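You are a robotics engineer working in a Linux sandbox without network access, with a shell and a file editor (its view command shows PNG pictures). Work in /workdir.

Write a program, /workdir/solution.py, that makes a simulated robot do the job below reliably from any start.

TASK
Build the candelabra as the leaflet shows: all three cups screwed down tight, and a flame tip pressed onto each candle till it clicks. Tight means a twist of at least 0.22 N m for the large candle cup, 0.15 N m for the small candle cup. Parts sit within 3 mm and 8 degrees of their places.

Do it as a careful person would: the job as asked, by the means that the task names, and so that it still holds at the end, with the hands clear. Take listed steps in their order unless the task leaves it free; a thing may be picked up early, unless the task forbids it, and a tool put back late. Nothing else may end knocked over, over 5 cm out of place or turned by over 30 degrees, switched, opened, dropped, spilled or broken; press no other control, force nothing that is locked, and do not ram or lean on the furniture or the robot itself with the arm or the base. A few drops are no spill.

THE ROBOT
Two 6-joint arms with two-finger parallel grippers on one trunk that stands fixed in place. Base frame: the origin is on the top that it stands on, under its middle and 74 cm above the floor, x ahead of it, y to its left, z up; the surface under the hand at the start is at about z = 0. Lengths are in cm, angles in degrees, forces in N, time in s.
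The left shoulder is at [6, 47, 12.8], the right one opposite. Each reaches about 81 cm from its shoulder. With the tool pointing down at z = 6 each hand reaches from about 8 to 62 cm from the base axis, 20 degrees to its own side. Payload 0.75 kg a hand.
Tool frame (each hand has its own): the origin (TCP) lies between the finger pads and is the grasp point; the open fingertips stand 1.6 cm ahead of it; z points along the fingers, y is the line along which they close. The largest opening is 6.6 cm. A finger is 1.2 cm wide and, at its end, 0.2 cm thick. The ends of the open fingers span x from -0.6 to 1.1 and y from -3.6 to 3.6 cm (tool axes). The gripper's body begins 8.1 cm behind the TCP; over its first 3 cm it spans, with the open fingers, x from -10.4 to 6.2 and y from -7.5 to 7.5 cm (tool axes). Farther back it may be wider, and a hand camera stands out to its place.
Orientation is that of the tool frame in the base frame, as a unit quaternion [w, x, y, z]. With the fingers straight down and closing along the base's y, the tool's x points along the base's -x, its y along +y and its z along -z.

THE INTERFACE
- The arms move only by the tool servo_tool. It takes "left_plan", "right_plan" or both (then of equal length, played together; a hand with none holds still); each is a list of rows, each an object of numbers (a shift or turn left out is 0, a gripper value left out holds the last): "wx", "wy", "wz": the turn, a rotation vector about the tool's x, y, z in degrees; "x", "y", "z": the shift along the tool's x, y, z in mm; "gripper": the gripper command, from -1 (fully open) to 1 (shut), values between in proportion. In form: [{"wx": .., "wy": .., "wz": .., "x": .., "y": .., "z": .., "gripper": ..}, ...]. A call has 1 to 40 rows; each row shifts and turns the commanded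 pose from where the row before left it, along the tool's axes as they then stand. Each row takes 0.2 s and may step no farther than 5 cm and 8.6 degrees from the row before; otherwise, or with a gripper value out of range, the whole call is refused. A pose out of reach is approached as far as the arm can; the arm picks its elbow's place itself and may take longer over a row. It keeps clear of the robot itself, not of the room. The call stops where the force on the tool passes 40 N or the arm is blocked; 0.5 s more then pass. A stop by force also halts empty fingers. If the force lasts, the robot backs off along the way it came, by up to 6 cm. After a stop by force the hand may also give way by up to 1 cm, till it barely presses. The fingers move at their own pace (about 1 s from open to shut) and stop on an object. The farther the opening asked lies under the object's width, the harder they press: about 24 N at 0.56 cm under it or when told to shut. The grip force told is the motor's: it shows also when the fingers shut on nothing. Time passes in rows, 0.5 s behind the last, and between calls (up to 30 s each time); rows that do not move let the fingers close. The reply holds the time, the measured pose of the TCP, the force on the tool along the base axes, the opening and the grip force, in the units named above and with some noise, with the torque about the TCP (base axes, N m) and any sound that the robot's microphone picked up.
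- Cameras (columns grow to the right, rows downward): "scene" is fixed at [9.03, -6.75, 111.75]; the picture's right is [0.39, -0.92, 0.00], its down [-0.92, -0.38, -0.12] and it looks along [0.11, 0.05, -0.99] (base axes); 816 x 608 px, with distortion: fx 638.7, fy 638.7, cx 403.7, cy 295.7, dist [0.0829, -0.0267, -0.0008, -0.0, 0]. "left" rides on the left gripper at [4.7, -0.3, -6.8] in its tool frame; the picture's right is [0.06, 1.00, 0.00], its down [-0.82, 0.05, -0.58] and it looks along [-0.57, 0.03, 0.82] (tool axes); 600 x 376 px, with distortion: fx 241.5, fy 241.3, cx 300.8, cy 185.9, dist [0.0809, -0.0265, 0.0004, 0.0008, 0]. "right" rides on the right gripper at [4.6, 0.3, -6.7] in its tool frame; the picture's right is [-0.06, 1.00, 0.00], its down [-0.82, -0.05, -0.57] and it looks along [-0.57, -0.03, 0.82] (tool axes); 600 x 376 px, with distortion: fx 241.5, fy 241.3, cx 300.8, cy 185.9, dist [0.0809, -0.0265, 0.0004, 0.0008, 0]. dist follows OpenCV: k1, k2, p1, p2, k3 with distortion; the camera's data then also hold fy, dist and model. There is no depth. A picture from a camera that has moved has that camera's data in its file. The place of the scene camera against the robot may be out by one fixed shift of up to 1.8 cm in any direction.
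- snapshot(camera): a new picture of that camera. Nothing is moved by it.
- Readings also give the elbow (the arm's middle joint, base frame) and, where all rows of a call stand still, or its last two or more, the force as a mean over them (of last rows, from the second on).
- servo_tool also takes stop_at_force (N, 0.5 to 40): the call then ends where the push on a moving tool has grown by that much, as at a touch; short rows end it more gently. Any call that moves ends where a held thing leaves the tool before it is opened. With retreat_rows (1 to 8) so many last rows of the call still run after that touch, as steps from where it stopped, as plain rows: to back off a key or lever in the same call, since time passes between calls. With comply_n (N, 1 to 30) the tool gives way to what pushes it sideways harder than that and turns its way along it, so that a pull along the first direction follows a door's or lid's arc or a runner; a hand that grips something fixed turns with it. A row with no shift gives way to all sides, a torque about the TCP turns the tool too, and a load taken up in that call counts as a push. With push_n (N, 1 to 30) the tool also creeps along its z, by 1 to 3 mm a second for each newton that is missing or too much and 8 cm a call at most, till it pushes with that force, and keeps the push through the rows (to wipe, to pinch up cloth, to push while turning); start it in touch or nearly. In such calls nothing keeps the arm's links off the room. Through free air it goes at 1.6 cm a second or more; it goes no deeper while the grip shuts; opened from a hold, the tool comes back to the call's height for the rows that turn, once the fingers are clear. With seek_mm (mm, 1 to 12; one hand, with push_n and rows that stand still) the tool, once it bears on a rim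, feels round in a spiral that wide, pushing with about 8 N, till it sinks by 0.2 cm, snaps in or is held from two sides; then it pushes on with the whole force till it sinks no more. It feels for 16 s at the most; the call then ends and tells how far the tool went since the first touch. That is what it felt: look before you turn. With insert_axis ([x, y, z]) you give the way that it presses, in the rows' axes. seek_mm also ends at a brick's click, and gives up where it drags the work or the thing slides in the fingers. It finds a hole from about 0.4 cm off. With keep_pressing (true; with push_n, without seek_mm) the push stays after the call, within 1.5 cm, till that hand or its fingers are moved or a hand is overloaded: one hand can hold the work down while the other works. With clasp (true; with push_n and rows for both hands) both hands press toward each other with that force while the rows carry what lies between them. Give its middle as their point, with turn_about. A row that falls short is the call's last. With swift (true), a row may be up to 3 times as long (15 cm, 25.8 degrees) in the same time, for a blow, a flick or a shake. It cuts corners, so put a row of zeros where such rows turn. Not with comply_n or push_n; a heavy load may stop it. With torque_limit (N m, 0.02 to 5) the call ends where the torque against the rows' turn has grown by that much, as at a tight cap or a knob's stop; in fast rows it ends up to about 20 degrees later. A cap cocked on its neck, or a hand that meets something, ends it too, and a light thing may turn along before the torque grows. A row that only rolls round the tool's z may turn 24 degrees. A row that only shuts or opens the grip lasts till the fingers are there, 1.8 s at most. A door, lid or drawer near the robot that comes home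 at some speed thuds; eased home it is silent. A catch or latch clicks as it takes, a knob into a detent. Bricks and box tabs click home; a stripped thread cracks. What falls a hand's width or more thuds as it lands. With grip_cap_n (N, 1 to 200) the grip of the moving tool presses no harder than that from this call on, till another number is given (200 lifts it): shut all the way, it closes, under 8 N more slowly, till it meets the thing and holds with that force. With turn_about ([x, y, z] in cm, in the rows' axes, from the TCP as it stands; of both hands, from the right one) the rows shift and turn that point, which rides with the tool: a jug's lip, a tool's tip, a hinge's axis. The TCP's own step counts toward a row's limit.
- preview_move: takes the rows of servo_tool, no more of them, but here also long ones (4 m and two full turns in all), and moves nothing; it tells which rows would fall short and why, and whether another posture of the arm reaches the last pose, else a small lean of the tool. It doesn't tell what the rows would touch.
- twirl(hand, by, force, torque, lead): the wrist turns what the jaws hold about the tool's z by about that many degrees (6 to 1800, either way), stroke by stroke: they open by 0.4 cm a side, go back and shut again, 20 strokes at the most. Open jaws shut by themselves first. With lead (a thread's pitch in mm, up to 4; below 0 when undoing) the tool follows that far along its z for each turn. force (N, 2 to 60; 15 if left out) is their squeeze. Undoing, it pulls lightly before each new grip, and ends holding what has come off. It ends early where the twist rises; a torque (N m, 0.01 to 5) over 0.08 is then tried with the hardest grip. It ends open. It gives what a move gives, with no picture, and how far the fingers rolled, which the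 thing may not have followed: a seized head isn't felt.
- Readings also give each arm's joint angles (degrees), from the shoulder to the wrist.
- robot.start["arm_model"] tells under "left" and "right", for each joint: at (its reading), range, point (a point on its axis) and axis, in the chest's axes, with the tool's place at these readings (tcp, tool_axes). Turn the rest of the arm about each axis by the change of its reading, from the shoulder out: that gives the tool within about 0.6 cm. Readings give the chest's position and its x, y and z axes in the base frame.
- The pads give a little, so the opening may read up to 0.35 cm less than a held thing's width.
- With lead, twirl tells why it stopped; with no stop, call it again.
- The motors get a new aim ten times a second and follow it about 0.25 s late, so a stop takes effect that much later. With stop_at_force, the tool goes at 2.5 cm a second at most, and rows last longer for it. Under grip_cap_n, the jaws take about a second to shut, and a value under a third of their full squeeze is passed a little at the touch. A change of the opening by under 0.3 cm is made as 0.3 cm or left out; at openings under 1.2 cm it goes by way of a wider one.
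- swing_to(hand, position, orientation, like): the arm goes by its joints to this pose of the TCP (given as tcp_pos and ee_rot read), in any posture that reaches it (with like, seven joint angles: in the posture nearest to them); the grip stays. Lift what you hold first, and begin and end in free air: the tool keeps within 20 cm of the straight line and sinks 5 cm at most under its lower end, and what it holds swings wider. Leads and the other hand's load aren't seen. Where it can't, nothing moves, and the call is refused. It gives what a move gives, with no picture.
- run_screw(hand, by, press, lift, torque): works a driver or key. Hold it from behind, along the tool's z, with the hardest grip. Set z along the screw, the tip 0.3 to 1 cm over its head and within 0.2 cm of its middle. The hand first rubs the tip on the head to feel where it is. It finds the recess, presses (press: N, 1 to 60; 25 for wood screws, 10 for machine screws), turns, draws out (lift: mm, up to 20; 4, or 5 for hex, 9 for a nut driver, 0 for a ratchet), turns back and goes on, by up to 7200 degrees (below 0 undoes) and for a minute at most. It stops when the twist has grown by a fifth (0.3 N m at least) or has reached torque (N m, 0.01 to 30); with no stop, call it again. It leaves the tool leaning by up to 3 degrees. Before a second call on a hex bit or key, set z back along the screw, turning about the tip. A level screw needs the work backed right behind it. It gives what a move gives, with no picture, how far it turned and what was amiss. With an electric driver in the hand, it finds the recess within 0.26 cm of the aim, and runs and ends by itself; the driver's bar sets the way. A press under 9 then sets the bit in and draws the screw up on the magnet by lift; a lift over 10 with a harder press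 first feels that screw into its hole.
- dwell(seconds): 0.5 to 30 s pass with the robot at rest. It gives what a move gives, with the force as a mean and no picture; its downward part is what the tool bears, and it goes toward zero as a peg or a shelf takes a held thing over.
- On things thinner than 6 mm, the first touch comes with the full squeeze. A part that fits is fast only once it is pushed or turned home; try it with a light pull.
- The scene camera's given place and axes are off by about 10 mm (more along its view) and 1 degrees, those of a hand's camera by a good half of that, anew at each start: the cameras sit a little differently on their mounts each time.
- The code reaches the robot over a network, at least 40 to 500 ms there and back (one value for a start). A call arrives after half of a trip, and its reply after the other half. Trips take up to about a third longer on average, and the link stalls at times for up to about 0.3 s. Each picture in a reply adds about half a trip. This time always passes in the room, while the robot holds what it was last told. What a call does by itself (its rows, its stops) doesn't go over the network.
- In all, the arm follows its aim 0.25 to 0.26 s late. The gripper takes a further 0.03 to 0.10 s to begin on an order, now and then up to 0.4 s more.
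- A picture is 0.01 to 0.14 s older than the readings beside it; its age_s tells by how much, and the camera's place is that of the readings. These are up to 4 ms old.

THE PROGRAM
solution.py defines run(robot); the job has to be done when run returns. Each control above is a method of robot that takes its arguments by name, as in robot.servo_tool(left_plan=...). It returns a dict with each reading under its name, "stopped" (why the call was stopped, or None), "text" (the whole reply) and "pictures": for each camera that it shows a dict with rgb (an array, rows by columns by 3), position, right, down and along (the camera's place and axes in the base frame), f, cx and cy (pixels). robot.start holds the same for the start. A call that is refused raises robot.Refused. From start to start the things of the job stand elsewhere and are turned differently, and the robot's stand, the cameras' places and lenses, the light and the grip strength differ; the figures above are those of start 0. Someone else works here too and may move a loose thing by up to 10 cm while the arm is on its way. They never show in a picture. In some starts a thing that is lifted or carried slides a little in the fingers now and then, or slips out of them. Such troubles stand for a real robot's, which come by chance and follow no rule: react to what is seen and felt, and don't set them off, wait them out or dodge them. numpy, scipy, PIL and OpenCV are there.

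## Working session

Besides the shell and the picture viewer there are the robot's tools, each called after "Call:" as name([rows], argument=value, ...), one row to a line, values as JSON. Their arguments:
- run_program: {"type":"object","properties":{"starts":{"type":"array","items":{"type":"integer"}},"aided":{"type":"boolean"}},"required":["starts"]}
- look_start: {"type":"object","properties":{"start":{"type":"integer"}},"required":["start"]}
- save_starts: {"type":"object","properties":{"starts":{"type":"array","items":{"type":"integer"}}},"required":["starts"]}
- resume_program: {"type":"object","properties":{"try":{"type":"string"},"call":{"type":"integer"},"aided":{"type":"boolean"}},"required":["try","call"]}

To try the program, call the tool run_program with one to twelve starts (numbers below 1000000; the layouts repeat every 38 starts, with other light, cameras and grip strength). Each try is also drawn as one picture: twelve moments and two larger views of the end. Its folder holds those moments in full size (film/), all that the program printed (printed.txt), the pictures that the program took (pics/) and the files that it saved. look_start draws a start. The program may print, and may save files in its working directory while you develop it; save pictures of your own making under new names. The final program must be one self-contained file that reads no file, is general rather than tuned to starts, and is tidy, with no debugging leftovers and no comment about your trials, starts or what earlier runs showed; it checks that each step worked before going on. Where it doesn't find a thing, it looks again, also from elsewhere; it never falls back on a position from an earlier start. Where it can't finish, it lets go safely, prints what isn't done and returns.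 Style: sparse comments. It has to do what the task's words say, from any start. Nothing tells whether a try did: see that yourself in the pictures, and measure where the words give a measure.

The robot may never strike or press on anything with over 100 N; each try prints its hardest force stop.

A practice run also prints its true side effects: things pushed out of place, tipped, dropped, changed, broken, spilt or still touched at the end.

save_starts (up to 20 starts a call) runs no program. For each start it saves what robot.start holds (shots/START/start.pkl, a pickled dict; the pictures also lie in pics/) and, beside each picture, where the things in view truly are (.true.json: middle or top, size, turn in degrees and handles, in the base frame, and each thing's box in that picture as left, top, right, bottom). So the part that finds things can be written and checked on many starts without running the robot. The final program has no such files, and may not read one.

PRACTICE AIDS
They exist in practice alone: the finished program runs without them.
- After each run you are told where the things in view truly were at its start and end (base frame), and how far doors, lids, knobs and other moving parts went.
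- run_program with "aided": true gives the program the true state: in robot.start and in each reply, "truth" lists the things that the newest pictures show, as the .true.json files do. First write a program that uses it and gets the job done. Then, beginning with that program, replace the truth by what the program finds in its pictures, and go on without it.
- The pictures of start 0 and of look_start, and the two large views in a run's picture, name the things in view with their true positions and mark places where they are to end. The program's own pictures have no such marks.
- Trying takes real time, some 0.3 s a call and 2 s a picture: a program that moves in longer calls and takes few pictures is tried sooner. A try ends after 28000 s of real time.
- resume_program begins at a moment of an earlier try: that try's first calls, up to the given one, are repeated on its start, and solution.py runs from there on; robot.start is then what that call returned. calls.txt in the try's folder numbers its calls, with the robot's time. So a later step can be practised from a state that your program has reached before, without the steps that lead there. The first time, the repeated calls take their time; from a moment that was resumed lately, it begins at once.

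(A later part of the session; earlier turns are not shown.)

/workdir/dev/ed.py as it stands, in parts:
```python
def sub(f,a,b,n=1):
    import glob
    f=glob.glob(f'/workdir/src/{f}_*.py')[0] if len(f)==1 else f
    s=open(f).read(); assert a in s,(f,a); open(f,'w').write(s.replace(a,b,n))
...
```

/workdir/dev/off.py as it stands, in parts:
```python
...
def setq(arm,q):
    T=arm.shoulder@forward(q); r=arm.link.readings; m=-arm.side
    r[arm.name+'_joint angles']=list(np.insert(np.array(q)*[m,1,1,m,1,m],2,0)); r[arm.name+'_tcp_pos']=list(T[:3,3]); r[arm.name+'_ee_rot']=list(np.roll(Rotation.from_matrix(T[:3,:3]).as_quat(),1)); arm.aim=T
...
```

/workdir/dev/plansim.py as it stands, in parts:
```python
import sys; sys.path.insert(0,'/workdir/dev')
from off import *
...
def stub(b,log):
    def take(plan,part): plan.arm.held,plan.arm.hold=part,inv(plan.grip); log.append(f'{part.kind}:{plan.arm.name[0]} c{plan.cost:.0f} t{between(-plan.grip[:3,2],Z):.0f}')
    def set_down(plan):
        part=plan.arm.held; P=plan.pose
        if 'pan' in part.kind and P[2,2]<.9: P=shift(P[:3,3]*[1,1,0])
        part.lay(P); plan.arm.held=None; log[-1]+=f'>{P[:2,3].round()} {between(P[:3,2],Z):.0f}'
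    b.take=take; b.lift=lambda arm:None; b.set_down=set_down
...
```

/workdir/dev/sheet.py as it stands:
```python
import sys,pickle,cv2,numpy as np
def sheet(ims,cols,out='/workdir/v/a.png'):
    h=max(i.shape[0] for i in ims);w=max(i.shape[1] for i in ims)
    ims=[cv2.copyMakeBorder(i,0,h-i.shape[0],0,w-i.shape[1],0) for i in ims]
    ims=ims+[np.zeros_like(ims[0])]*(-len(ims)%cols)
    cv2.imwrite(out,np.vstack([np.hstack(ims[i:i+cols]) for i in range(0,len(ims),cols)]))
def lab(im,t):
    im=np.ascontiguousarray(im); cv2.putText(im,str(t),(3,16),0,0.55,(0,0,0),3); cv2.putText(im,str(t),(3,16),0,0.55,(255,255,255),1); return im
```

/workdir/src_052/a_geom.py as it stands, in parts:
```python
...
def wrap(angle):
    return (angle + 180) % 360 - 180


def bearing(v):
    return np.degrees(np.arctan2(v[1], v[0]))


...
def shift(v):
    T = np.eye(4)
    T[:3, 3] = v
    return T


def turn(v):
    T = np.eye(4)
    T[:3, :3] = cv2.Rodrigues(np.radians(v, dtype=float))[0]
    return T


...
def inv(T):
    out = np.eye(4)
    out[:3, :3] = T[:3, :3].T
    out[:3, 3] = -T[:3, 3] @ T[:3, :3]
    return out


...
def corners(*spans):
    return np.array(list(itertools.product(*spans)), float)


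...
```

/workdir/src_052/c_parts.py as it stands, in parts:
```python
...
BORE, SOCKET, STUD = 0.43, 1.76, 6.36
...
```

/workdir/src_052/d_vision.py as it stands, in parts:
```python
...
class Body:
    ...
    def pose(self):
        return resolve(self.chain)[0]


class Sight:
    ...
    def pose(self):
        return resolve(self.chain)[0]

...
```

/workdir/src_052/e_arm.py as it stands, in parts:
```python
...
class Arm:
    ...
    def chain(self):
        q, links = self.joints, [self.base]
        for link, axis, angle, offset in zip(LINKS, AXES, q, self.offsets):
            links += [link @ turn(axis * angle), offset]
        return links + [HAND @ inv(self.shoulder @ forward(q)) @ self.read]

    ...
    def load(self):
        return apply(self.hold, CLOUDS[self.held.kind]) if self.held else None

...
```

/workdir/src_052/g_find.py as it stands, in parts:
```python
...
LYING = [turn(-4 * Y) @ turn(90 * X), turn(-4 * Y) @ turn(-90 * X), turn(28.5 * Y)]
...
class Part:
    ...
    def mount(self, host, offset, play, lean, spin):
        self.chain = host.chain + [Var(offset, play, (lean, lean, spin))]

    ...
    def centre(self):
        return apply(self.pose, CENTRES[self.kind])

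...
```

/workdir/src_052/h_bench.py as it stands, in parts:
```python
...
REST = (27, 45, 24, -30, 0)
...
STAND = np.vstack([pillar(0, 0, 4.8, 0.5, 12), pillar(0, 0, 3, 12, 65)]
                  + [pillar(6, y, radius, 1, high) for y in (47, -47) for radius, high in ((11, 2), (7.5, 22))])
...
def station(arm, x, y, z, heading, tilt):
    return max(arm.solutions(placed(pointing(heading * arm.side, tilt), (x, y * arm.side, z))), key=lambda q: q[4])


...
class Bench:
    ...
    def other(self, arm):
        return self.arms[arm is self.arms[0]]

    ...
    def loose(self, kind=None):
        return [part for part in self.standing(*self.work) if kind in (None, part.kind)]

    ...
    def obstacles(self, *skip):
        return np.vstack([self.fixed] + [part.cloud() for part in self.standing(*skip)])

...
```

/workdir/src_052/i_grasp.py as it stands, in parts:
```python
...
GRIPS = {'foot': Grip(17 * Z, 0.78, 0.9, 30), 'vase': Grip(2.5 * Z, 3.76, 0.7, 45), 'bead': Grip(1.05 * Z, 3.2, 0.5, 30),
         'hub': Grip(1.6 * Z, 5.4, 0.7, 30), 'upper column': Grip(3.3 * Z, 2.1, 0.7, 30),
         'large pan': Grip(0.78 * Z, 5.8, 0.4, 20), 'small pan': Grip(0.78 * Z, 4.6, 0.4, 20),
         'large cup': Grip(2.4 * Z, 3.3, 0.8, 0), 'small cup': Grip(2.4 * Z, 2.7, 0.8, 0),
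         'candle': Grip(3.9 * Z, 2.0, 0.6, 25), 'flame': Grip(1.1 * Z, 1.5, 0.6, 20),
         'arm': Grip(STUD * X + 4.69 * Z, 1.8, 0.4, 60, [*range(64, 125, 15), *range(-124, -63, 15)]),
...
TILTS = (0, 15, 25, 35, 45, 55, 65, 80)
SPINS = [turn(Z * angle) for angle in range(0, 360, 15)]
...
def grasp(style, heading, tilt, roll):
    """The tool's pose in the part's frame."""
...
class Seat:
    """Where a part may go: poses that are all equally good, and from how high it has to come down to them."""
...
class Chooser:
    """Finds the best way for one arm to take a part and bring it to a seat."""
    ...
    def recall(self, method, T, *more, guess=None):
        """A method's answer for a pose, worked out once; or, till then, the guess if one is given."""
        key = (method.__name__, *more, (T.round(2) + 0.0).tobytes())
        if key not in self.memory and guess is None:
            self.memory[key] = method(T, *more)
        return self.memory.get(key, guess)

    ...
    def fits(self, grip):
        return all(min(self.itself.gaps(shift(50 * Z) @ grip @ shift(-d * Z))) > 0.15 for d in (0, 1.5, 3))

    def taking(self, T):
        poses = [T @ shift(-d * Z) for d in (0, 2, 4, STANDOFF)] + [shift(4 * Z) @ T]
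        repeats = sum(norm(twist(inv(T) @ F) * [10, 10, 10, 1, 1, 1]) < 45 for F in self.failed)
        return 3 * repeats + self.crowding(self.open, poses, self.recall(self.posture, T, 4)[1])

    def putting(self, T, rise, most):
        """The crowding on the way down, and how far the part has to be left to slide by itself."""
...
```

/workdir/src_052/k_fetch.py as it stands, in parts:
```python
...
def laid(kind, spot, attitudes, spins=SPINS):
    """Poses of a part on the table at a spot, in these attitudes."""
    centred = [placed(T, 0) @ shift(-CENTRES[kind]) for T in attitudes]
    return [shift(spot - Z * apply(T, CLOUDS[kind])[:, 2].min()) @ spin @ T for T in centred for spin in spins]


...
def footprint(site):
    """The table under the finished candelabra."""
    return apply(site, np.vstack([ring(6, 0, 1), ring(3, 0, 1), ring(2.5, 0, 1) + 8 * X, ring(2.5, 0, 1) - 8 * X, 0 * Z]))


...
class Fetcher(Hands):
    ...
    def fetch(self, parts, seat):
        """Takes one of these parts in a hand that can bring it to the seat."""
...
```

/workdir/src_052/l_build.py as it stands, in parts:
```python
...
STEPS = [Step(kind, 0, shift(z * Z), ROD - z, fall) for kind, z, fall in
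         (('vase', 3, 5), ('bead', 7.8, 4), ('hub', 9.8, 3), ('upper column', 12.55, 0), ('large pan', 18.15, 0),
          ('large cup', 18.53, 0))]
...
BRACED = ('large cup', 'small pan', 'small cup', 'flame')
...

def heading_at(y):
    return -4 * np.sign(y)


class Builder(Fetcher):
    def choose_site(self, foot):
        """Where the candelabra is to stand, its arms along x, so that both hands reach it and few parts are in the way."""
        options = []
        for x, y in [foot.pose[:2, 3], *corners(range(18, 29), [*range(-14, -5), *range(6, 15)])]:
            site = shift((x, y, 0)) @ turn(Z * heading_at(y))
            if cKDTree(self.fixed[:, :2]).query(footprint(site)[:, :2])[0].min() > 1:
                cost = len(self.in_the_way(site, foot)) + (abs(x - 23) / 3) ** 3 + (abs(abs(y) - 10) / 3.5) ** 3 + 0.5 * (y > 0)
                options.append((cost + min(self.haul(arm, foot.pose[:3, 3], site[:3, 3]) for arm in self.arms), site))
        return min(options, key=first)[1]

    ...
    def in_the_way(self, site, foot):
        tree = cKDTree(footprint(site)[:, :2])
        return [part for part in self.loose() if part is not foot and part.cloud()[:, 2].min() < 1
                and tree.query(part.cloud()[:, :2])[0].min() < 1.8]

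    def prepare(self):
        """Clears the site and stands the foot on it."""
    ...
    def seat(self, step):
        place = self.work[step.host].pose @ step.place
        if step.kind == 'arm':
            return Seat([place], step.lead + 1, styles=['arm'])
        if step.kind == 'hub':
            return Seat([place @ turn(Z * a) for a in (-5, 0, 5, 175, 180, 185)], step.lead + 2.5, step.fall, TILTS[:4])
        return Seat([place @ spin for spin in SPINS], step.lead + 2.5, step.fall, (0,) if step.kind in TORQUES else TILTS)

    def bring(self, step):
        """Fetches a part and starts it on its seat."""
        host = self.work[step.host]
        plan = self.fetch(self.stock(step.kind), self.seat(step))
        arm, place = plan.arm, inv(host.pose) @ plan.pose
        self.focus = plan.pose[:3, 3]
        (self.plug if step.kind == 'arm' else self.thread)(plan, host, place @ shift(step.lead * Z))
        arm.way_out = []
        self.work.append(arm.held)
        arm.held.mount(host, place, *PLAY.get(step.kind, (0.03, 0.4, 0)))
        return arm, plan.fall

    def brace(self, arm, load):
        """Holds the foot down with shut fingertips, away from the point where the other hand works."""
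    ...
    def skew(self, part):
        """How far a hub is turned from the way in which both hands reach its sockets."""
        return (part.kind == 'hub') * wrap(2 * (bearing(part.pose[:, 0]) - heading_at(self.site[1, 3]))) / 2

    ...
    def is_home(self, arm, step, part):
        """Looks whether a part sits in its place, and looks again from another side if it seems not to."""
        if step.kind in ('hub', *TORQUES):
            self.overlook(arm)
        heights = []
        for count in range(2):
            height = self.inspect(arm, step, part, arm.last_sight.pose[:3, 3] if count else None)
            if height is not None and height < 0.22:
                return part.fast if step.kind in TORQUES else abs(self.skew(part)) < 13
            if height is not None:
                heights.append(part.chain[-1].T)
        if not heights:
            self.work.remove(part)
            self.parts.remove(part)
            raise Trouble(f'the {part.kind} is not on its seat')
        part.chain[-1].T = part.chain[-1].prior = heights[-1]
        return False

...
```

```bash
cd /workdir && ls runs | tail -30 && cat > dev/t3.py <<'EOF'
import sys; sys.path.insert(0,'/workdir/dev')
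from plansim import *
b=load('049_start153/ck_6.pkl')
for a in b.arms: setq(a,station(a,*REST))
print(b.site[:3,3], bearing(b.work[3].pose[:,0]))
b.parts=list(b.work); b.fixed=STAND
foot=b.work[0].chain[0]; h0=bearing(b.work[3].pose[:,0])-bearing(foot.T[:,0])
def putcost(place):
    out=[]
    for arm in b.arms:
        ch=Chooser(arm,'arm','arm',b.obstacles(),[]); seat=Seat([place],3.45,styles=['arm']); st=GRIPS['arm']; cs=[]
        for tilt in TILTS:
            for h in st.headings:
                for roll in (0,180):
                    g=grasp('arm',h,tilt,roll); c=ch.recall(ch.posture,place@g,3.45)[0]
                    if c<12 and ch.fits(g):
                        c+=((tilt-st.tilt)/25)**2+ch.putting(place@g,3.45,0)[0]
                        cs.append((c,tilt,h))
        out.append(min(cs,default=(99,0,0)))
    return out
for y in (-10,-8,8,10,12):
  for x in (20,21.5,23,24.5):
    row=[]
    for dh in (-12,0,12):
        foot.T=shift((x,y,12))@turn(Z*(heading_at(y)+dh-h0))
        r=[]
        for a in (180,0):
            o=putcost(b.work[3].pose@turn(Z*a)@shift((SOCKET,0,.3))); r.append('/'.join(f'{c[0]:4.1f}' if c[0]<99 else '  - ' for c in o))
        row.append(' '.join(r))
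    print(y,x,' | '.join(row),flush=True)
EOF
time python3 dev/t3.py
```

```text
049_start109
049_start111
049_start113
049_start114
049_start117
049_start120
049_start121
049_start122
049_start123
049_start153
050_start109
051_start109
051_start111
051_start121
051_start123
051_start43
051_start76
052_start125
052_start126
052_start127
052_start129
052_start147
052_start149
052_start152
052_start159
052_start191
052_start200
052_start208
052_start217
053_start147
[20.39  9.    0.  ] -25.688341625618012
-10 20  1.2/ 1.0  0.7/ 0.7 |  1.9/ 0.9  0.7/ 0.7 |  2.1/ 1.1  0.7/ 0.6
-10 21.5  1.0/ 0.9  0.7/ 0.7 |  1.4/ 0.9  0.7/ 0.7 |  1.4/ 1.1  0.7/ 0.6
-10 23  1.0/ 0.9  0.8/ 0.7 |  1.0/ 0.9  0.7/ 0.7 |  1.1/ 1.0  0.7/ 0.6
-10 24.5  0.9/ 0.9  0.8/ 0.7 |  1.0/ 0.9  0.7/ 0.7 |  1.1/ 1.0  0.7/ 0.6
-8 20  1.3/ 1.0  0.7/ 0.7 |  1.9/ 0.9  0.7/ 0.7 |  2.1/ 1.1  0.7/ 0.6
-8 21.5  1.1/ 1.0  0.7/ 0.7 |  1.4/ 0.9  0.7/ 0.7 |  2.0/ 1.1  0.7/ 0.6
-8 23  1.1/ 1.0  0.7/ 0.7 |  1.1/ 0.9  0.7/ 0.7 |  1.4/ 1.1  0.7/ 0.6
-8 24.5  1.0/ 0.9  0.7/ 0.7 |  1.1/ 0.9  0.7/ 0.7 |  1.1/ 1.0  0.7/ 0.6
8 20  1.1/ 2.1  0.6/ 0.7 |  1.0/ 1.9  0.7/ 0.7 |  1.0/ 1.3  0.7/ 0.7
8 21.5  1.1/ 2.0  0.6/ 0.7 |  0.9/ 1.5  0.7/ 0.7 |  1.0/ 1.1  0.7/ 0.7
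8 23  1.1/ 1.4  0.6/ 0.7 |  0.9/ 1.2  0.7/ 0.7 |  1.0/ 1.1  0.7/ 0.7
8 24.5  1.0/ 1.1  0.6/ 0.7 |  0.9/ 1.1  0.6/ 0.7 |  1.0/ 1.1  0.7/ 0.8
10 20  1.1/ 2.1  0.6/ 0.7 |  1.0/ 1.9  0.7/ 0.7 |  1.0/ 1.2  0.7/ 0.7
10 21.5  1.1/ 1.4  0.6/ 0.7 |  0.9/ 1.4  0.7/ 0.7 |  1.0/ 1.0  0.7/ 0.7
10 23  1.0/ 1.1  0.6/ 0.7 |  0.9/ 1.0  0.6/ 0.7 |  0.9/ 1.0  0.7/ 0.8
10 24.5  1.0/ 1.0  0.6/ 0.7 |  0.9/ 1.0  0.6/ 0.7 |  0.9/ 0.9  0.7/ 0.9
12 20  1.0/ 2.1  0.6/ 0.7 |  0.9/ 1.8  0.7/ 0.7 |  0.9/ 1.2  0.7/ 0.8
12 21.5  1.0/ 1.4  0.6/ 0.7 |  0.9/ 1.2  0.6/ 0.7 |  0.9/ 1.0  0.7/ 0.8
12 23  0.9/ 1.0  0.6/ 0.7 |  0.9/ 1.0  0.6/ 0.7 |  0.9/ 1.0  0.7/ 0.8
12 24.5  0.9/ 1.0  0.6/ 0.7 |  0.9/ 0.9  0.6/ 0.7 |  0.9/ 0.9  0.7/ 0.8
real	0m47.840s
user	0m45.686s
sys	0m1.397s
```

```bash
cd /workdir && for s in 127 191 152; do echo == $s; ls runs/052_start$s | head; cat runs/052_start$s/printed.txt | head -30; done; ls runs/052_start152/film; ls shots/0
```

```text
== 127
calls.txt
film
film.png
pics
printed.txt
solution.py
Trouble: the hub is not where it was.
Trouble: neither hand can take the arm to its place.
Trouble: neither hand can take the arm to its place.
Trouble: neither hand can take the arm to its place.
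Trouble: neither hand can take the arm to its place.
Trouble: neither hand can take the arm to its place.
Trouble: neither hand can take the arm to its place.
Trouble: neither hand can take the arm to its place.
Trouble: neither hand can take the arm to its place.
Trouble: neither hand can take the arm to its place.
Trouble: neither hand can take the arm to its place.
Giving up: it went wrong too often. Not fitted: arm, small pan, small pan, small cup, small cup, candle, candle, candle, flame, flame, flame.
== 191
calls.txt
film
film.png
pics
printed.txt
solution.py
Trouble: neither hand can take the arm to its place.
Trouble: neither hand can take the arm to its place.
Trouble: neither hand can take the arm to its place.
Trouble: neither hand can take the arm to its place.
Trouble: neither hand can take the arm to its place.
Trouble: neither hand can take the arm to its place.
Trouble: neither hand can take the arm to its place.
Trouble: neither hand can take the arm to its place.
Trouble: neither hand can take the arm to its place.
Trouble: neither hand can take the arm to its place.
Giving up: it went wrong too often. Not fitted: arm, small pan, small pan, small cup, small cup, candle, candle, candle, flame, flame, flame.
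== 152
calls.txt
film
film.png
pics
printed.txt
solution.py
Trouble: the large cup is not where it was.
Trouble: neither hand can take the arm to its place.
Trouble: neither hand can take the arm to its place.
Trouble: neither hand can take the arm to its place.
Trouble: neither hand can take the arm to its place.
Trouble: neither hand can take the arm to its place.
Trouble: neither hand can take the arm to its place.
Trouble: neither hand can take the arm to its place.
Trouble: neither hand can take the arm to its place.
Trouble: neither hand can take the arm to its place.
Trouble: neither hand can take the arm to its place.
Giving up: it went wrong too often. Not fitted: arm, arm, small pan, small pan, small cup, small cup, candle, candle, candle, flame, flame, flame.
00_0s.png
01_42s.png
02_85s.png
03_158s.png
04_221s.png
05_312s.png
06_431s.png
07_597s.png
08_822s.png
09_961s.png
10_1178s.png
11_1390s.png
pics
start.pkl
```

View /workdir/runs/052_start152/film/11_1390s.png

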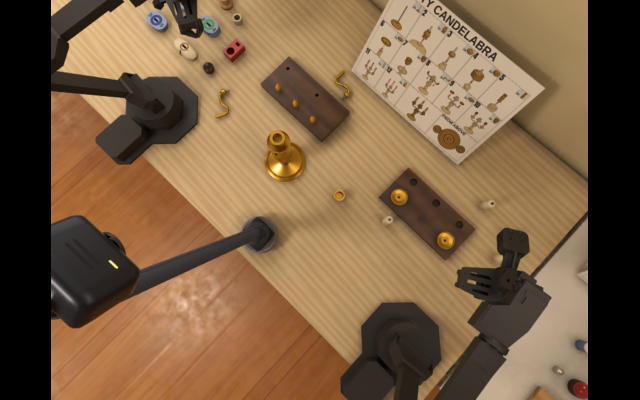

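```bash
cd /workdir && cat dev/exp_a.py; sed -n 1,12p runs/052_start152/calls.txt; tail -3 runs/052_start152/calls.txt; cat dev/pics.py
```

```text
import sys,os; sys.path.insert(0,'/workdir/dev')
import harness,core
from harness import *
def run(robot):
    deadline(1500); n=int(os.getcwd().split('start')[-1].split('/')[0])
    try:
        b=Builder(robot); b.survey(); note('checkpoint',b,'survey'); b.attempt(b.prepare); checkpoint(b,'0')
        if n in (109,121):
            keep=b.site.copy(); b.fit(1); b.fit(2)
            v=b.work[0].chain[0]; v.T=v.prior=v.T@turn(Z*(24 if n==109 else -24))
            b.attempt(b.fit,3); checkpoint(b,'3')
        else:
            for part in b.loose('arm'):
                ch=b.choosers; b.choosers=lambda p:[c for c in ch(p) if c.style=='bend']
                try: b.put_aside(part)
                except Trouble as t: dbg('TROUBLE',t); b.choosers=ch; b.let_go()
                b.choosers=ch
    except (Exception,Timeout): dbg(traceback.format_exc()); print('crashed')
1 1.8 s servo_tool
2 3.6 s servo_tool
3 6.7 s servo_tool
4 11.2 s servo_tool
5 11.6 s snapshot
6 13.7 s servo_tool
7 14.1 s snapshot
8 17.3 s servo_tool
9 17.7 s snapshot
10 21.3 s servo_tool
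11 21.7 s snapshot
12 25.1 s servo_tool
609 1356.2 s servo_tool
610 1356.7 s snapshot
611 1390.1 s servo_tool
import sys,glob; sys.path.insert(0,'/workdir/dev')
from sheet import *
run=sys.argv[1]; a,b=int(sys.argv[2]),int(sys.argv[3]); k=float(sys.argv[4]) if len(sys.argv)>4 else 1
fs=sorted([f for f in glob.glob(f'/workdir/runs/{run}/pics/*.png') if a<=int(f.split('/')[-1].split('_')[0])<=b],key=lambda f:int(f.split('/')[-1].split('_')[0]))
sheet([lab(cv2.resize(cv2.imread(f),None,fx=k,fy=k,interpolation=cv2.INTER_AREA),f.split('/')[-1]) for f in fs],int(3/k)); print(len(fs))
```

```bash
cd /workdir && cat > dev/t4.py <<'EOF'
import sys; sys.path.insert(0,'/workdir/dev')
from plansim import *
for ck in sys.argv[1:]:
  for dh in (-10,-4,4):
    b=load(ck); log=[]; stub(b,log)
    for a in b.arms: setq(a,station(a,*REST))
    foot=b.work[0].chain[0]; foot.T=foot.T@turn(Z*(dh+180-bearing(b.work[3].pose[:,0])))
    print(ck,'site',b.site[:3,3].round(1),'hub',round(bearing(b.work[3].pose[:,0])),[(p.centre.round(1),p.pose[2,:3].round(2)) for p in b.loose('arm')])
    while len(b.work)<9:
        step=STEPS[len(b.work)-1]; t=time.process_time()
        try:
            plan=b.fetch(b.loose('arm'),b.seat(step)); part=plan.arm.held; host=b.work[step.host]
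            part.mount(host,inv(host.pose)@plan.pose,0.04,1,1.5); b.work.append(part); plan.arm.held=None
            print(' ok',log,round(time.process_time()-t)); log.clear()
        except Trouble as e: print(' FAIL',e,log,round(time.process_time()-t)); break
EOF
(python3 dev/t4.py 049_start153/ck_6.pkl > /tmp/a1.txt &  python3 dev/t4.py 049_start114/ck_6.pkl > /tmp/a2.txt; wait); cat /tmp/a1.txt /tmp/a2.txt
```

```text
049_start153/ck_6.pkl site [20.4  9.   0. ] hub 170 [(array([31.7, 38.8,  0.7]), array([ 0.08,  1.  , -0.01])), (array([48.1, 20.9,  0.7]), array([ 0.08,  1.  , -0.02]))]
 FAIL neither hand can take the arm to its place ['flame:l c2 t15>[22. 30.] 0'] 156
049_start153/ck_6.pkl site [20.4  9.   0. ] hub 176 [(array([31.7, 38.8,  0.7]), array([ 0.08,  1.  , -0.01])), (array([48.1, 20.9,  0.7]), array([ 0.08,  1.  , -0.02]))]
 FAIL neither hand can take the arm to its place ['flame:l c2 t15>[22. 30.] 0'] 159
049_start153/ck_6.pkl site [20.4  9.   0. ] hub -176 [(array([31.7, 38.8,  0.7]), array([ 0.08,  1.  , -0.01])), (array([48.1, 20.9,  0.7]), array([ 0.08,  1.  , -0.02]))]
 ok ['arm:l c2 t65>[ 17. -19.] 90', 'arm:r c5 t80'] 2
 ok ['arm:l c3 t80'] 0
049_start114/ck_6.pkl site [19.4 10.2  0. ] hub 170 [(array([20. , 36.2,  0.8]), array([ 0.1 ,  0.99, -0.01])), (array([49. , 14. ,  0.7]), array([ 0.09,  0.99, -0.05]))]
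 ok ['arm:l c4 t100>[32. -6.] 91', 'arm:r c6 t80'] 11
 ok ['arm:l c2 t65'] 0
049_start114/ck_6.pkl site [19.4 10.2  0. ] hub 176 [(array([20. , 36.2,  0.8]), array([ 0.1 ,  0.99, -0.01])), (array([49. , 14. ,  0.7]), array([ 0.09,  0.99, -0.05]))]
 ok ['arm:l c4 t100>[32. -6.] 91', 'arm:r c5 t80'] 12
 ok ['arm:l c3 t65'] 0
049_start114/ck_6.pkl site [19.4 10.2  0. ] hub -176 [(array([20. , 36.2,  0.8]), array([ 0.1 ,  0.99, -0.01])), (array([49. , 14. ,  0.7]), array([ 0.09,  0.99, -0.05]))]
 ok ['arm:l c2 t80>[39. -7.] 90', 'arm:r c6 t80'] 6
 ok ['arm:l c3 t65'] 0
```

```bash
cd /workdir && cat > dev/t5.py <<'EOF'
import sys,glob; sys.path.insert(0,'/workdir/dev')
from plansim import *
c=collections.Counter()
for f in sorted(glob.glob('/workdir/runs/04[2-9]*/ck_survey.pkl')):
    b=load(f.split('runs/')[1]); c[tuple(sorted(int(round(p.pose[2,1])) for p in b.loose('arm')))]+=1
print(c)
b=load('049_start153/ck_6.pkl')
for a in b.arms: setq(a,station(a,*REST))
arm0=b.loose('arm')[0]
b.parts=list(b.work); b.fixed=STAND
foot=b.work[0].chain[0]; h0=bearing(b.work[3].pose[:,0])-bearing(foot.T[:,0])
st=GRIPS['arm']
def pickable(side):
    ch=Chooser(b.arms[0],'arm','arm',STAND,[]); out=[]
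    for tilt in TILTS:
        for h in st.headings:
            for roll in (0,180):
                g=grasp('arm',h,tilt,roll)
                if ch.fits(g) and any(ch.recall(ch.posture,T@g,4)[0]<5 and ch.taking(T@g)<6 for T in laid('arm',np.array([30,15,0]),[LYING[side]],SPINS[::4])): out.append((tilt,h,roll))
    return out
G=[pickable(0),pickable(1)]; print(G[0], LYING[0][2,1])
def putcost(place,side):
    cs=[]
    for arm in b.arms:
        ch=Chooser(arm,'arm','arm',b.obstacles(),[])
        for tilt,h,roll in G[side]:
            g=grasp('arm',h,tilt,roll); c=ch.recall(ch.posture,place@g,3.45)[0]
            if c<12: cs.append(c+((tilt-st.tilt)/25)**2+ch.putting(place@g,3.45,0)[0])
    return min(cs,default=99)
print('near+ near- far+ far-  for headings -15 -5 5 15')
for y in (-12,-10,-8,-6,6,8,10,12):
  for x in (20,22,24,26):
    row=[]
    for dh in (-15,-5,5,15):
        foot.T=shift((x,y,12))@turn(Z*(dh-h0))
        r=[putcost(b.work[3].pose@turn(Z*a)@shift((SOCKET,0,.3)),s) for a in (180,0) for s in (0,1)]
        row.append(' '.join(f'{c:4.1f}' if c<99 else '  - ' for c in r))
    print(f'{y:3}',x,' | '.join(row),flush=True)
EOF
time python3 dev/t5.py
```

```text
Counter({(1, 1): 31, (0, 1): 9, (-1, 1): 1, (1,): 1})
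[(45, -94, 180), (55, -94, 0), (55, -94, 180), (65, -94, 0), (65, -94, 180), (80, -94, 0), (80, -94, 180)] 0.9975640502598242
near+ near- far+ far-  for headings -15 -5 5 15
-12 20  1.7  1.1  0.8  1.1 |  9.7  1.7  0.8  1.1 |  1.3   -   0.8  1.0 |  1.1   -   1.0  1.0
-12 22  2.1  1.0  0.9  1.1 |  2.6  1.1  0.8  1.1 |  1.1  4.8  0.8  1.0 |  1.1  1.2  1.0  1.0
-12 24  2.7  0.9  1.0  1.1 |  2.0  1.0  0.8  1.0 |  1.1  4.4  0.8  1.0 |  1.1  1.1  1.0  0.9
-12 26  4.3  0.9  1.1  1.1 |  1.6  1.0  0.8  1.0 |  1.1  4.1  0.8  1.0 |  1.1  1.4  0.9  0.9
-10 20  1.7  1.1  0.8  1.1 |  4.5  1.6  0.9  1.1 |  1.5   -   0.8  1.0 |  1.1   -   1.0  1.0
-10 22  2.1  1.0  0.8  1.1 |  3.1  1.0  0.8  1.1 |  1.2  4.6  0.8  1.0 |  1.1  1.4  1.0  1.0
-10 24  2.6  0.9  0.9  1.1 |  2.2  1.0  0.8  1.0 |  1.2  4.2  0.8  1.0 |  1.1  1.1  1.0  0.9
-10 26  4.1  0.9  1.0  1.1 |  1.9  1.0  0.8  1.0 |  1.1  4.1  0.8  1.0 |  1.1  1.3  1.0  0.9
 -8 20  1.7  1.2  0.9  1.2 |  4.1  1.6  0.9  1.1 |  1.6   -   0.9  1.0 |  1.1   -   1.0  1.0
 -8 22  2.1  1.1  0.9  1.1 |  4.1  1.1  0.9  1.1 |  1.3  4.4  0.9  1.0 |  1.1  2.2  1.0  1.0
 -8 24  2.5  1.0  0.8  1.1 |  2.4  1.1  0.9  1.0 |  1.2  4.1  0.9  1.0 |  1.1  1.2  1.0  0.9
 -8 26  3.5  1.0  0.9  1.1 |  2.0  1.0  0.9  1.0 |  1.2  4.0  0.9  1.0 |  1.1  1.3  1.0  0.9
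 -6 20  1.7  1.1  0.9  1.2 |  4.0  1.7  0.9  1.1 |  1.8   -   0.9  1.0 |  1.1   -   1.0  1.0
 -6 22  2.0  1.1  0.9  1.1 |  4.0  1.2  0.9  1.1 |  1.4  4.4  0.9  1.0 |  1.1   -   1.0  1.0
 -6 24  2.3  1.0  0.9  1.1 |  2.6  1.1  0.9  1.0 |  1.2  4.1  0.9  1.0 |  1.1  1.2  1.1  0.9
 -6 26  3.1  1.0  0.9  1.1 |  2.1  1.1  0.9  1.0 |  1.2  2.2  0.9  1.0 |  1.1  1.3  1.1  0.9
  6 20   -   1.1  1.0  1.0 |   -   1.8  1.0  0.9 |  1.8  4.0  1.1  0.9 |  1.1  1.6  1.1  0.9
  6 22   -   1.1  0.9  1.0 |  4.4  1.4  1.0  0.9 |  1.2  4.0  1.0  0.9 |  1.1  1.8  1.1  0.9
  6 24  1.2  1.1  0.9  1.1 |  4.1  1.2  1.0  0.9 |  1.1  2.6  1.0  0.9 |  1.0  2.1  1.1  0.9
  6 26  1.3  1.1  0.9  1.1 |  4.0  1.2  1.0  0.9 |  1.1  2.1  1.0  0.9 |  1.0  2.9  1.1  0.9
  8 20   -   1.1  1.0  1.0 |   -   1.6  1.0  0.9 |  1.6  4.2  1.1  0.9 |  1.2  1.6  1.2  0.9
  8 22  2.2  1.1  0.9  1.0 |  4.4  1.3  1.0  0.9 |  1.1  4.1  1.0  0.9 |  1.1  1.9  1.1  0.9
  8 24  1.2  1.1  0.9  1.0 |  4.1  1.2  1.0  0.9 |  1.1  2.4  1.0  0.9 |  1.0  2.3  1.1  0.9
  8 26  1.3  1.1  0.9  1.1 |  4.0  1.2  1.0  0.9 |  1.1  2.0  1.0  0.9 |  1.0  3.3  1.1  0.9
 10 20   -   1.1  1.0  1.0 |   -   1.5  1.0  0.9 |  1.7  4.6  1.1  0.9 |  1.1  1.6  1.1  0.9
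 10 22  1.4  1.1  0.9  1.0 |  4.6  1.2  1.0  0.9 |  1.1  3.2  1.0  0.9 |  1.1  2.0  1.1  0.9
 10 24  1.1  1.1  0.9  1.0 |  4.2  1.1  1.0  0.9 |  1.0  2.2  1.0  0.9 |  1.0  2.4  1.1  0.9
 10 26  1.3  1.1  0.9  1.0 |  4.1  1.1  1.0  0.8 |  1.0  1.8  1.0  0.8 |  1.0  4.1  1.1  1.0
 12 20   -   1.1  1.0  1.1 |   -   1.3  1.0  0.8 |  1.8  9.5  1.1  0.8 |  1.1  1.6  1.1  0.9
 12 22  1.1  1.1  0.9  1.0 |  4.8  1.1  1.0  0.8 |  1.1  2.6  1.0  0.8 |  1.0  1.9  1.1  0.9
 12 24  1.1  1.1  0.9  1.0 |  4.3  1.1  1.0  0.8 |  1.0  1.9  1.0  0.8 |  0.9  2.5  1.1  1.0
 12 26  1.3  1.0  0.9  1.0 |  4.2  1.1  1.0  0.8 |  1.0  1.6  1.0  0.8 |  0.9  4.4  1.1  1.1
real	0m11.019s
user	0m10.117s
sys	0m0.459s
```

```bash
cd /workdir && sed -i 's/for dh in (-15,-5,5,15)/for dh in (0,8,16,24)/; s/for y in (-12,-10,-8,-6,6,8,10,12)/for y in (-12,-10,-8,8,10,12)/; s/for x in (20,22,24,26)/for x in (21,22.5,24,25.5)/' dev/t5.py && python3 dev/t5.py | tail -25; grep -h "CONFIRM hub" runs/05[01]*/debug.txt runs/049*/debug.txt | head -30
```

```text
near+ near- far+ far-  for headings -15 -5 5 15
-12 21  1.7  4.7  0.8  1.0 |  1.1  2.2  0.8  1.0 |  1.1   -   1.0  1.0 |  1.0   -   4.2  0.9
-12 22.5  1.5  2.1  0.8  1.0 |  1.1  2.4  0.8  1.0 |  1.1  1.1  1.0  0.9 |  1.0   -   4.1  0.9
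-12 24  1.3  1.7  0.8  1.0 |  1.1  4.0  0.8  1.0 |  1.1  1.1  1.0  0.9 |  1.0  1.8  2.1  0.9
-12 25.5  1.2  1.4  0.8  1.0 |  1.1  4.0  0.8  1.0 |  1.1  1.2  1.0  0.9 |  1.0  1.0  1.7  0.9
-10 21  2.0  4.5  0.8  1.0 |  1.2   -   0.9  1.0 |  1.1   -   1.0  1.0 |  1.1   -   4.1  0.9
-10 22.5  1.7  1.9  0.8  1.0 |  1.2  4.7  0.8  1.0 |  1.1  1.2  1.0  1.0 |  1.0   -   2.1  0.9
-10 24  1.5  1.5  0.8  1.0 |  1.1  4.3  0.8  1.0 |  1.1  1.0  1.0  0.9 |  1.0  1.2  1.7  0.9
-10 25.5  1.3  1.2  0.8  1.0 |  1.1  4.2  0.8  1.0 |  1.1  1.1  1.0  0.9 |  1.0  1.0  1.4  0.9
 -8 21  2.2  4.5  0.9  1.0 |  1.2   -   0.9  1.0 |  1.1   -   1.0  1.0 |  1.1   -   4.0  0.9
 -8 22.5  1.9  1.8  0.9  1.0 |  1.2  4.5  0.9  1.0 |  1.1  1.7  1.0  1.0 |  1.1   -   1.8  0.9
 -8 24  1.7  1.4  0.9  1.0 |  1.2  4.2  0.9  1.0 |  1.1  1.1  1.0  0.9 |  1.0  1.1  1.4  0.9
 -8 25.5  1.4  1.1  0.9  1.0 |  1.1  4.1  0.9  1.0 |  1.1  1.1  1.0  0.9 |  1.0  1.1  1.2  0.9
  8 21  4.5  2.2  1.0  0.9 |  1.1  4.1  1.1  0.9 |  1.1  1.6  1.1  0.9 |  1.0  1.2  1.5  0.9
  8 22.5  1.9  1.9  1.0  0.9 |  1.1  4.1  1.1  0.9 |  1.0  1.9  1.1  0.9 |  1.0  1.2  1.3  1.0
  8 24  1.4  1.7  1.0  0.9 |  1.1  4.1  1.0  0.9 |  1.0  2.1  1.1  0.9 |  1.0  1.3  1.2  1.0
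  8 25.5  1.2  1.4  1.0  0.9 |  1.1  2.8  1.0  0.9 |  1.0  2.5  1.1  0.9 |  1.0  1.4  1.1  1.1
 10 21  4.5  2.0  1.0  0.9 |  1.0  4.4  1.1  0.9 |  1.1  1.7  1.1  0.9 |  1.0  1.2  1.3  1.0
 10 22.5  2.1  1.7  1.0  0.9 |  1.0  4.4  1.1  0.9 |  1.0  1.9  1.1  0.9 |  1.0  1.2  1.2  1.0
 10 24  1.6  1.5  1.0  0.9 |  1.1  4.3  1.0  0.9 |  1.0  2.2  1.1  0.9 |  1.0  1.3  1.2  1.2
 10 25.5  1.3  1.3  1.0  0.9 |  1.1  2.4  1.0  0.8 |  1.0  2.8  1.1  1.0 |  1.0  1.5  1.2  1.6
 12 21  4.6  1.7  1.0  0.8 |  1.0  5.3  1.1  0.8 |  1.0  1.6  1.1  0.9 |  1.0  1.2  1.2  1.2
 12 22.5  2.3  1.5  1.0  0.8 |  1.0  5.1  1.1  0.8 |  0.9  1.9  1.1  1.0 |  1.0  1.2  1.2  1.5
 12 24  1.8  1.3  1.0  0.8 |  1.0  2.8  1.0  0.8 |  0.9  2.2  1.1  1.0 |  1.0  1.3  1.2  2.0
 12 25.5  1.5  1.2  1.0  0.8 |  1.0  2.1  1.0  0.9 |  0.9  3.1  1.1  1.1 |  0.9  1.6  1.1  2.4
#355 CONFIRM hub 0.83 [-0.02  0.03  0.18 -0.12 -0.24  0.  ] [22.55  8.16 11.29] [([22.1, 8.5, 11.2], -154.0, 0)] [([22.1, 8.6, 9.9], -111.0, 0)]
#369 CONFIRM hub 0.83 [-0.01  0.03  0.17  0.01 -0.33 -0.  ] [22.52  8.15 11.3 ] [([22.1, 8.5, 11.2], -154.0, 0)] [([22.1, 8.6, 9.9], -111.0, 0)]
#405 CONFIRM hub 0.64 [ 0.03 -0.04  0.14 -0.3   0.53  0.  ] [22.65  8.14 11.29] [([22.1, 8.6, 11.2], 176.0, 0)] [([22.2, 8.5, 9.9], -112.0, 0)]
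#363 CONFIRM hub 0.74 [-0.02  0.01  0.04  0.1   0.62  0.  ] [23.45 -8.6  11.35] [([23.7, -8.7, 11.2], -31.0, 0)] [([23.6, -8.6, 9.9], -122.0, 0)]
#374 CONFIRM hub 0.81 [ 0.01  0.    0.04 -0.12  0.03  0.  ] [23.35 -8.72 11.23] [([23.7, -8.7, 11.2], -31.0, 0)] [([23.6, -8.6, 9.9], -122.0, 0)]
#413 CONFIRM hub 0.75 [-0.06 -0.03  0.01  0.37  0.36 -0.  ] [23.31 -8.66 11.32] [([23.5, -8.7, 11.2], -3.0, 0)] [([23.5, -8.8, 9.9], -120.0, 0)]
#298 CONFIRM hub 0.83 [-0.02  0.01  0.07 -0.19 -0.03  0.  ] [ 21.94 -11.5   11.26] [([21.8, -11.0, 11.2], -179.0, 0)] [([21.7, -11.0, 9.9], -162.0, 0)]
#304 CONFIRM hub 0.82 [-0.   -0.    0.2   0.04  0.56 -0.  ] [21.99 -8.86 11.26] [([21.4, -9.0, 11.2], 177.0, 0)] [([21.5, -9.0, 9.9], 25.0, 0)]
#343 CONFIRM hub 0.79 [ 0.   -0.01  0.1   0.57 -0.25  0.  ] [ 24.94 -12.87  11.26] [([24.8, -12.5, 11.2], 9.0, 0)] [([24.9, -12.4, 9.9], 29.0, 0)]
#320 CONFIRM hub 0.72 [-0.03  0.07  0.1  -0.38 -0.42  0.  ] [19.44  9.88 11.28] [([19.4, 9.8, 11.2], 177.0, 0)] [([19.3, 9.9, 9.9], -45.0, 0)]
#339 CONFIRM hub 0.79 [-0.07  0.01  0.13  0.01  0.11  0.  ] [22.78 -9.81 11.29] [([22.3, -10.0, 11.2], -177.0, 0)] [([22.3, -10.0, 9.9], -92.0, 0)]
#305 CONFIRM hub 0.87 [ 0.03 -0.    0.14  0.16  0.29  0.  ] [23.2  -8.69 11.34] [([22.9, -8.5, 11.2], 6.0, 0)] [([22.9, -8.6, 9.9], 118.0, 0)]
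#315 CONFIRM hub 0.81 [ 0.03  0.02  0.13 -0.31  0.23  0.  ] [23.19  8.92 11.3 ] [([23.1, 9.1, 11.2], 180.0, 0)] [([23.1, 9.1, 9.9], 105.0, 0)]
#727 CONFIRM hub 0.74 [ 0.05 -0.03  0.12 -0.04 -0.03 -0.  ] [22.8  -9.56 11.28] [([23.3, -9.8, 11.2], 179.0, 0)] [([23.3, -9.9, 9.9], 101.0, 0)]
#347 CONFIRM hub 0.79 [-0.02  0.06  0.11 -0.01 -0.5  -0.  ] [20.65  9.09 11.23] [([20.3, 9.1, 11.2], 153.0, 0)] [([20.3, 9.0, 9.9], -37.0, 0)]
```

```bash
cd /workdir && cat dev/ed.py && python3 - <<'EOF'
import sys; sys.path.insert(0,'dev')
from ed import *
sub('l',"""

def heading_at(y):
    return -4 * np.sign(y)

""","""HEADING = 10  # Of the line through the sockets: the hands then reach both, clear of the trunk.

""")
sub('l',"""        for x, y in [foot.pose[:2, 3], *corners(range(18, 29), [*range(-14, -5), *range(6, 15)])]:
            site = shift((x, y, 0)) @ turn(Z * heading_at(y))
            if cKDTree(self.fixed[:, :2]).query(footprint(site)[:, :2])[0].min() > 1:
                cost = len(self.in_the_way(site, foot)) + (abs(x - 23) / 3) ** 3 + (abs(abs(y) - 10) / 3.5) ** 3 + 0.5 * (y > 0)
""","""        for x, y in [foot.pose[:2, 3], *corners(range(18, 29), [*range(-14, -5), *range(6, 15)])]:
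            site = shift((x, y, 0)) @ turn(Z * HEADING)
            if cKDTree(self.fixed[:, :2]).query(footprint(site)[:, :2])[0].min() > 1:
                cost = (abs(x - 23) / 3) ** 3 + 2 * max(0, 22.5 - x) + (abs(abs(y) - 10) / 3.5) ** 3 + 0.5 * (y > 0)
                cost += len(self.in_the_way(site, foot))
""")
sub('l',"for a in (-5, 0, 5, 175, 180, 185)]","for a in (-3, 0, 3, 177, 180, 183)]")
sub('l',"heading_at(self.site[1, 3]))) / 2","HEADING)) / 2")
sub('l',"abs(self.skew(part)) < 13","abs(self.skew(part)) < 11")
sub('l',"""        arm, place = plan.arm, inv(host.pose) @ plan.pose
""","""        if step.kind == 'hub' and plan.pose[0, 0] > 0:
            plan.pose, plan.arm.hold = plan.pose @ turn(180 * Z), plan.arm.hold @ turn(180 * Z)
        arm, place = plan.arm, inv(host.pose) @ plan.pose
""")
EOF
grep -n "heading_at" src/*.py dev/*.py; cat > dev/t6.py <<'EOF'
import sys,glob; sys.path.insert(0,'/workdir/dev')
from plansim import *
seen={}
for f in sorted(glob.glob('/workdir/runs/0[3-5]*/ck_survey.pkl')): seen[int(f.split('start')[1].split('/')[0])%38]=f.split('runs/')[1]
for k,f in sorted(seen.items()):
    try: b=load(f)
    except Exception as e: print(k,f,'ERR',e); continue
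    if not b.loose('foot'): continue
    foot=b.loose('foot')[0]; s=b.choose_site(foot)
    print(k,f.split('/')[0],foot.pose[:2,3].round(),s[:2,3].round(1),[p.kind for p in b.in_the_way(s,foot)],flush=True)
EOF
python3 dev/t6.py
```

```text
def sub(f,a,b,n=1):
    import glob
    f=glob.glob(f'/workdir/src/{f}_*.py')[0] if len(f)==1 else f
    s=open(f).read(); assert a in s,(f,a); open(f,'w').write(s.replace(a,b,n))
def cut(f,a,b,new):
    import glob
    f=glob.glob(f'/workdir/src/{f}_*.py')[0] if len(f)==1 else f
    s=open(f).read(); i=s.index(a); j=s.index(b,i+1) if b else len(s); open(f,'w').write(s[:i]+new+s[j:])
dev/t3.py:25:        foot.T=shift((x,y,12))@turn(Z*(heading_at(y)+dh-h0))
0 051_start76 [37. -4.] [ 23. -11.] ['small cup', 'bead']
1 049_start153 [21. 17.] [23.  7.] ['vase']
2 033_start2 [15. -8.] [ 23. -10.] ['vase']
3 049_start117 [29. -9.] [ 23. -10.] ['hub']
4 042_start42 [16. -3.] [23.  6.] ['hub']
5 051_start43 [ 43. -10.] [20.  8.] ['large cup', 'arm']
6 049_start120 [22.  0.] [23. -9.] []
7 051_start121 [43.  4.] [23. -8.] ['candle', 'arm']
8 049_start122 [19.  8.] [23.  7.] []
9 051_start123 [37. -0.] [23. -8.] ['candle']
10 042_start48 [34. -5.] [23. -7.] ['candle']
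11 044_start87 [14. -4.] [23. -9.] []
12 044_start88 [ 11. -18.] [ 23. -10.] ['candle']
13 044_start89 [ 39. -14.] [ 23. -10.] ['bead', 'large cup']
14 033_start14 [ 17. -17.] [23.  8.] ['hub', 'upper column']
15 044_start91 [37. -5.] [ 25. -11.] []
16 046_start92 [14. -8.] [ 23. -10.] []
17 046_start93 [14.  0.] [23. -9.] []
18 042_start56 [28. -2.] [24. -9.] []
19 046_start95 [30.  1.] [23.  7.] []
20 042_start58 [ 16. -13.] [ 23. -12.] []
21 046_start97 [32. -2.] [23. -8.] ['hub']
22 046_start98 [25. -5.] [23. -9.] ['bead']
23 042_start61 [ 20. -12.] [ 23. -10.] ['vase']
24 046_start100 [16. -2.] [ 23. -10.] []
25 046_start101 [15. -4.] [22.  9.] []
26 046_start102 [34. -9.] [ 24. -11.] ['bead']
27 042_start65 [33.  3.] [23. -8.] ['bead']
28 046_start104 [ 41. -11.] [ 23. -10.] ['small cup', 'vase']
29 046_start105 [31. -5.] [ 24. -10.] []
30 046_start106 [ 21. -19.] [ 23. -11.] []
31 049_start107 [15. -9.] [ 23. -13.] []
32 042_start70 [ 14. -17.] [ 23. -10.] ['small cup', 'vase']
33 051_start109 [40. -0.] [23.  9.] ['hub']
34 042_start72 [36. -9.] [ 23. -10.] []
35 051_start111 [18. -5.] [23. -9.] []
36 042_start74 [17.  4.] [22.  9.] []
37 049_start113 [ 33. -10.] [ 25. -12.] ['upper column']
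```

```bash
cd /workdir && python3 - <<'EOF'
import sys; sys.path.insert(0,'dev')
from ed import *
sub('l',"HEADING = 10 ","HEADING = 12 ")
sub('l',"abs(self.skew(part)) < 11","abs(self.skew(part)) < 10")
EOF
cat > dev/t7.py <<'EOF'
import sys,glob; sys.path.insert(0,'/workdir/dev')
from plansim import *
seen={}
for f in sorted(glob.glob('/workdir/runs/0[3-5]*/ck_survey.pkl')): seen[int(f.split('start')[1].split('/')[0])%38]=f.split('runs/')[1]
part_,n=int(sys.argv[1]),int(sys.argv[2])
for k,f in sorted(seen.items())[part_::n]:
    b=load(f); log=[]; stub(b,log); t=time.process_time(); dice=np.random.default_rng(k)
    for a in b.arms:
        setq(a,station(a,*REST)); a.grip=lambda *a:None; a.creep=lambda *a,**k:0; a.press=lambda *a,**k:0
    b.go=lambda arm,q:setq(arm,q)
    try:
        b.prepare(); out=[]
        for step in STEPS:
            log.clear()
            if not b.loose(step.kind): out.append('NONE'); p=Part(step.kind,shift((30,30,0))); b.parts.append(p)
            host=b.work[step.host]; plan=b.fetch(b.loose(step.kind),b.seat(step)); arm=plan.arm; part=arm.held
            if step.kind=='hub':
                if plan.pose[0,0]>0: plan.pose=plan.pose@turn(180*Z); arm.hold=arm.hold@turn(180*Z)
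                e=dice.choice([-9,0,7]); plan.pose=plan.pose@turn(Z*e); out.append(f'h{wrap(bearing(plan.pose[:,0])-180):.0f}')
            if step.kind in BRACED:
                setq(arm,plan.put); b.brace(b.other(arm),plan.pose[:3,3]+step.lead*Z)
            part.mount(host,inv(host.pose)@plan.pose,0.04,1,1.5); b.work.append(part); arm.held=None
            for a in b.arms: setq(a,station(a,*REST))
            out.append(f'{step.kind[:1]}{step.kind[6:7]}{"+"*(len(log)-1)}{plan.cost:.0f}{"F"*int(plan.put[4]<0)}')
        print(k,b.site[:2,3].round(),' '.join(out),round(time.process_time()-t),flush=True)
    except Trouble as e: print(k,b.site[:2,3].round(),' '.join(out),'FAIL',step.kind,e,flush=True)
EOF
(python3 dev/t7.py 0 2 > /tmp/p0.txt 2>&1 &) ; (python3 dev/t7.py 1 2 > /tmp/p1.txt 2>&1 &) ; sleep 2; cat runs/052_start208/printed.txt; grep -c . runs/052_start208/calls.txt; ls runs/052_start208/pics | wc -l; ls runs/052_start208/film; ls runs/053_start147
```

```text
Trouble: the right hand lost its load.
Trouble: the fingers do not get round the small cup.
Trouble: the fingers do not get round the small cup.
Trouble: the flame is not where it was.
Trouble: the hand met something.
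Trouble: the hand met something.
Trouble: the hand met something.
Trouble: the hand met something.
Trouble: the hand met something.
Trouble: the hand met something.
Trouble: the hand met something.
Trouble: the hand met something.
Trouble: the hand met something.
Trouble: the hand met something.
Trouble: the hand met something.
Trouble: the hand met something.
Giving up: it went wrong too often. Not fitted: flame, flame.
1710
516
00_0s.png
01_49s.png
02_147s.png
03_230s.png
04_356s.png
05_551s.png
06_843s.png
07_1045s.png
08_1291s.png
09_1606s.png
10_2091s.png
11_2555s.png
calls.txt
film
film.png
pics
printed.txt
solution.py
```

```bash
cd /workdir && ls runs/052_start208/pics | tail -3; python3 dev/pics.py 052_start208 196 231 0.5
```

```text
987_right.png
991_right.json
991_right.png
6
```

View /workdir/v/a.png

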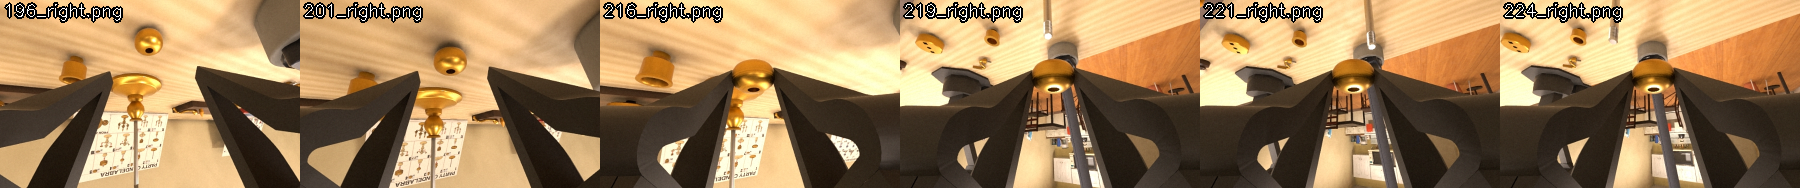

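```bash
cd /workdir && ls runs/052_start208/pics/*.png | sed 's/.*\///; s/_/ /; s/.png//' | sort -n | tail -90 | awk '{printf "%s%s ", $1, substr($2,1,1)}'; python3 dev/pics.py 052_start208 1405 1530 0.5
```

```text
1351r 1365r 1369r 1372r 1375r 1400r 1403r 1407r 1421r 1424r 1427r 1430r 1457r 1460r 1464r 1470r 1472r 1474r 1476r 1478r 1483r 1485r 1487r 1489r 1491r 1493r 1495r 1497r 1500r 1502r 1504r 1506r 1510r 1520r 1522r 1524r 1526r 1530r 1539r 1541r 1543r 1547l 1551l 1565l 1577l 1580l 1583l 1609r 1613r 1620r 1622r 1624r 1626r 1630r 1640r 1642r 1644r 1646r 1656r 1658r 1660r 1662r 1666r 1673r 1675r 1677r 1679r 1689r 1691r 1693r 1695r 1699r 1707r 1709r 1712r 1714r 1725r 1727r 1729r 1731r 1735r 1744r 1746r 1748r 1750r 1761r 1763r 1765r 1767r 1771r 31
```

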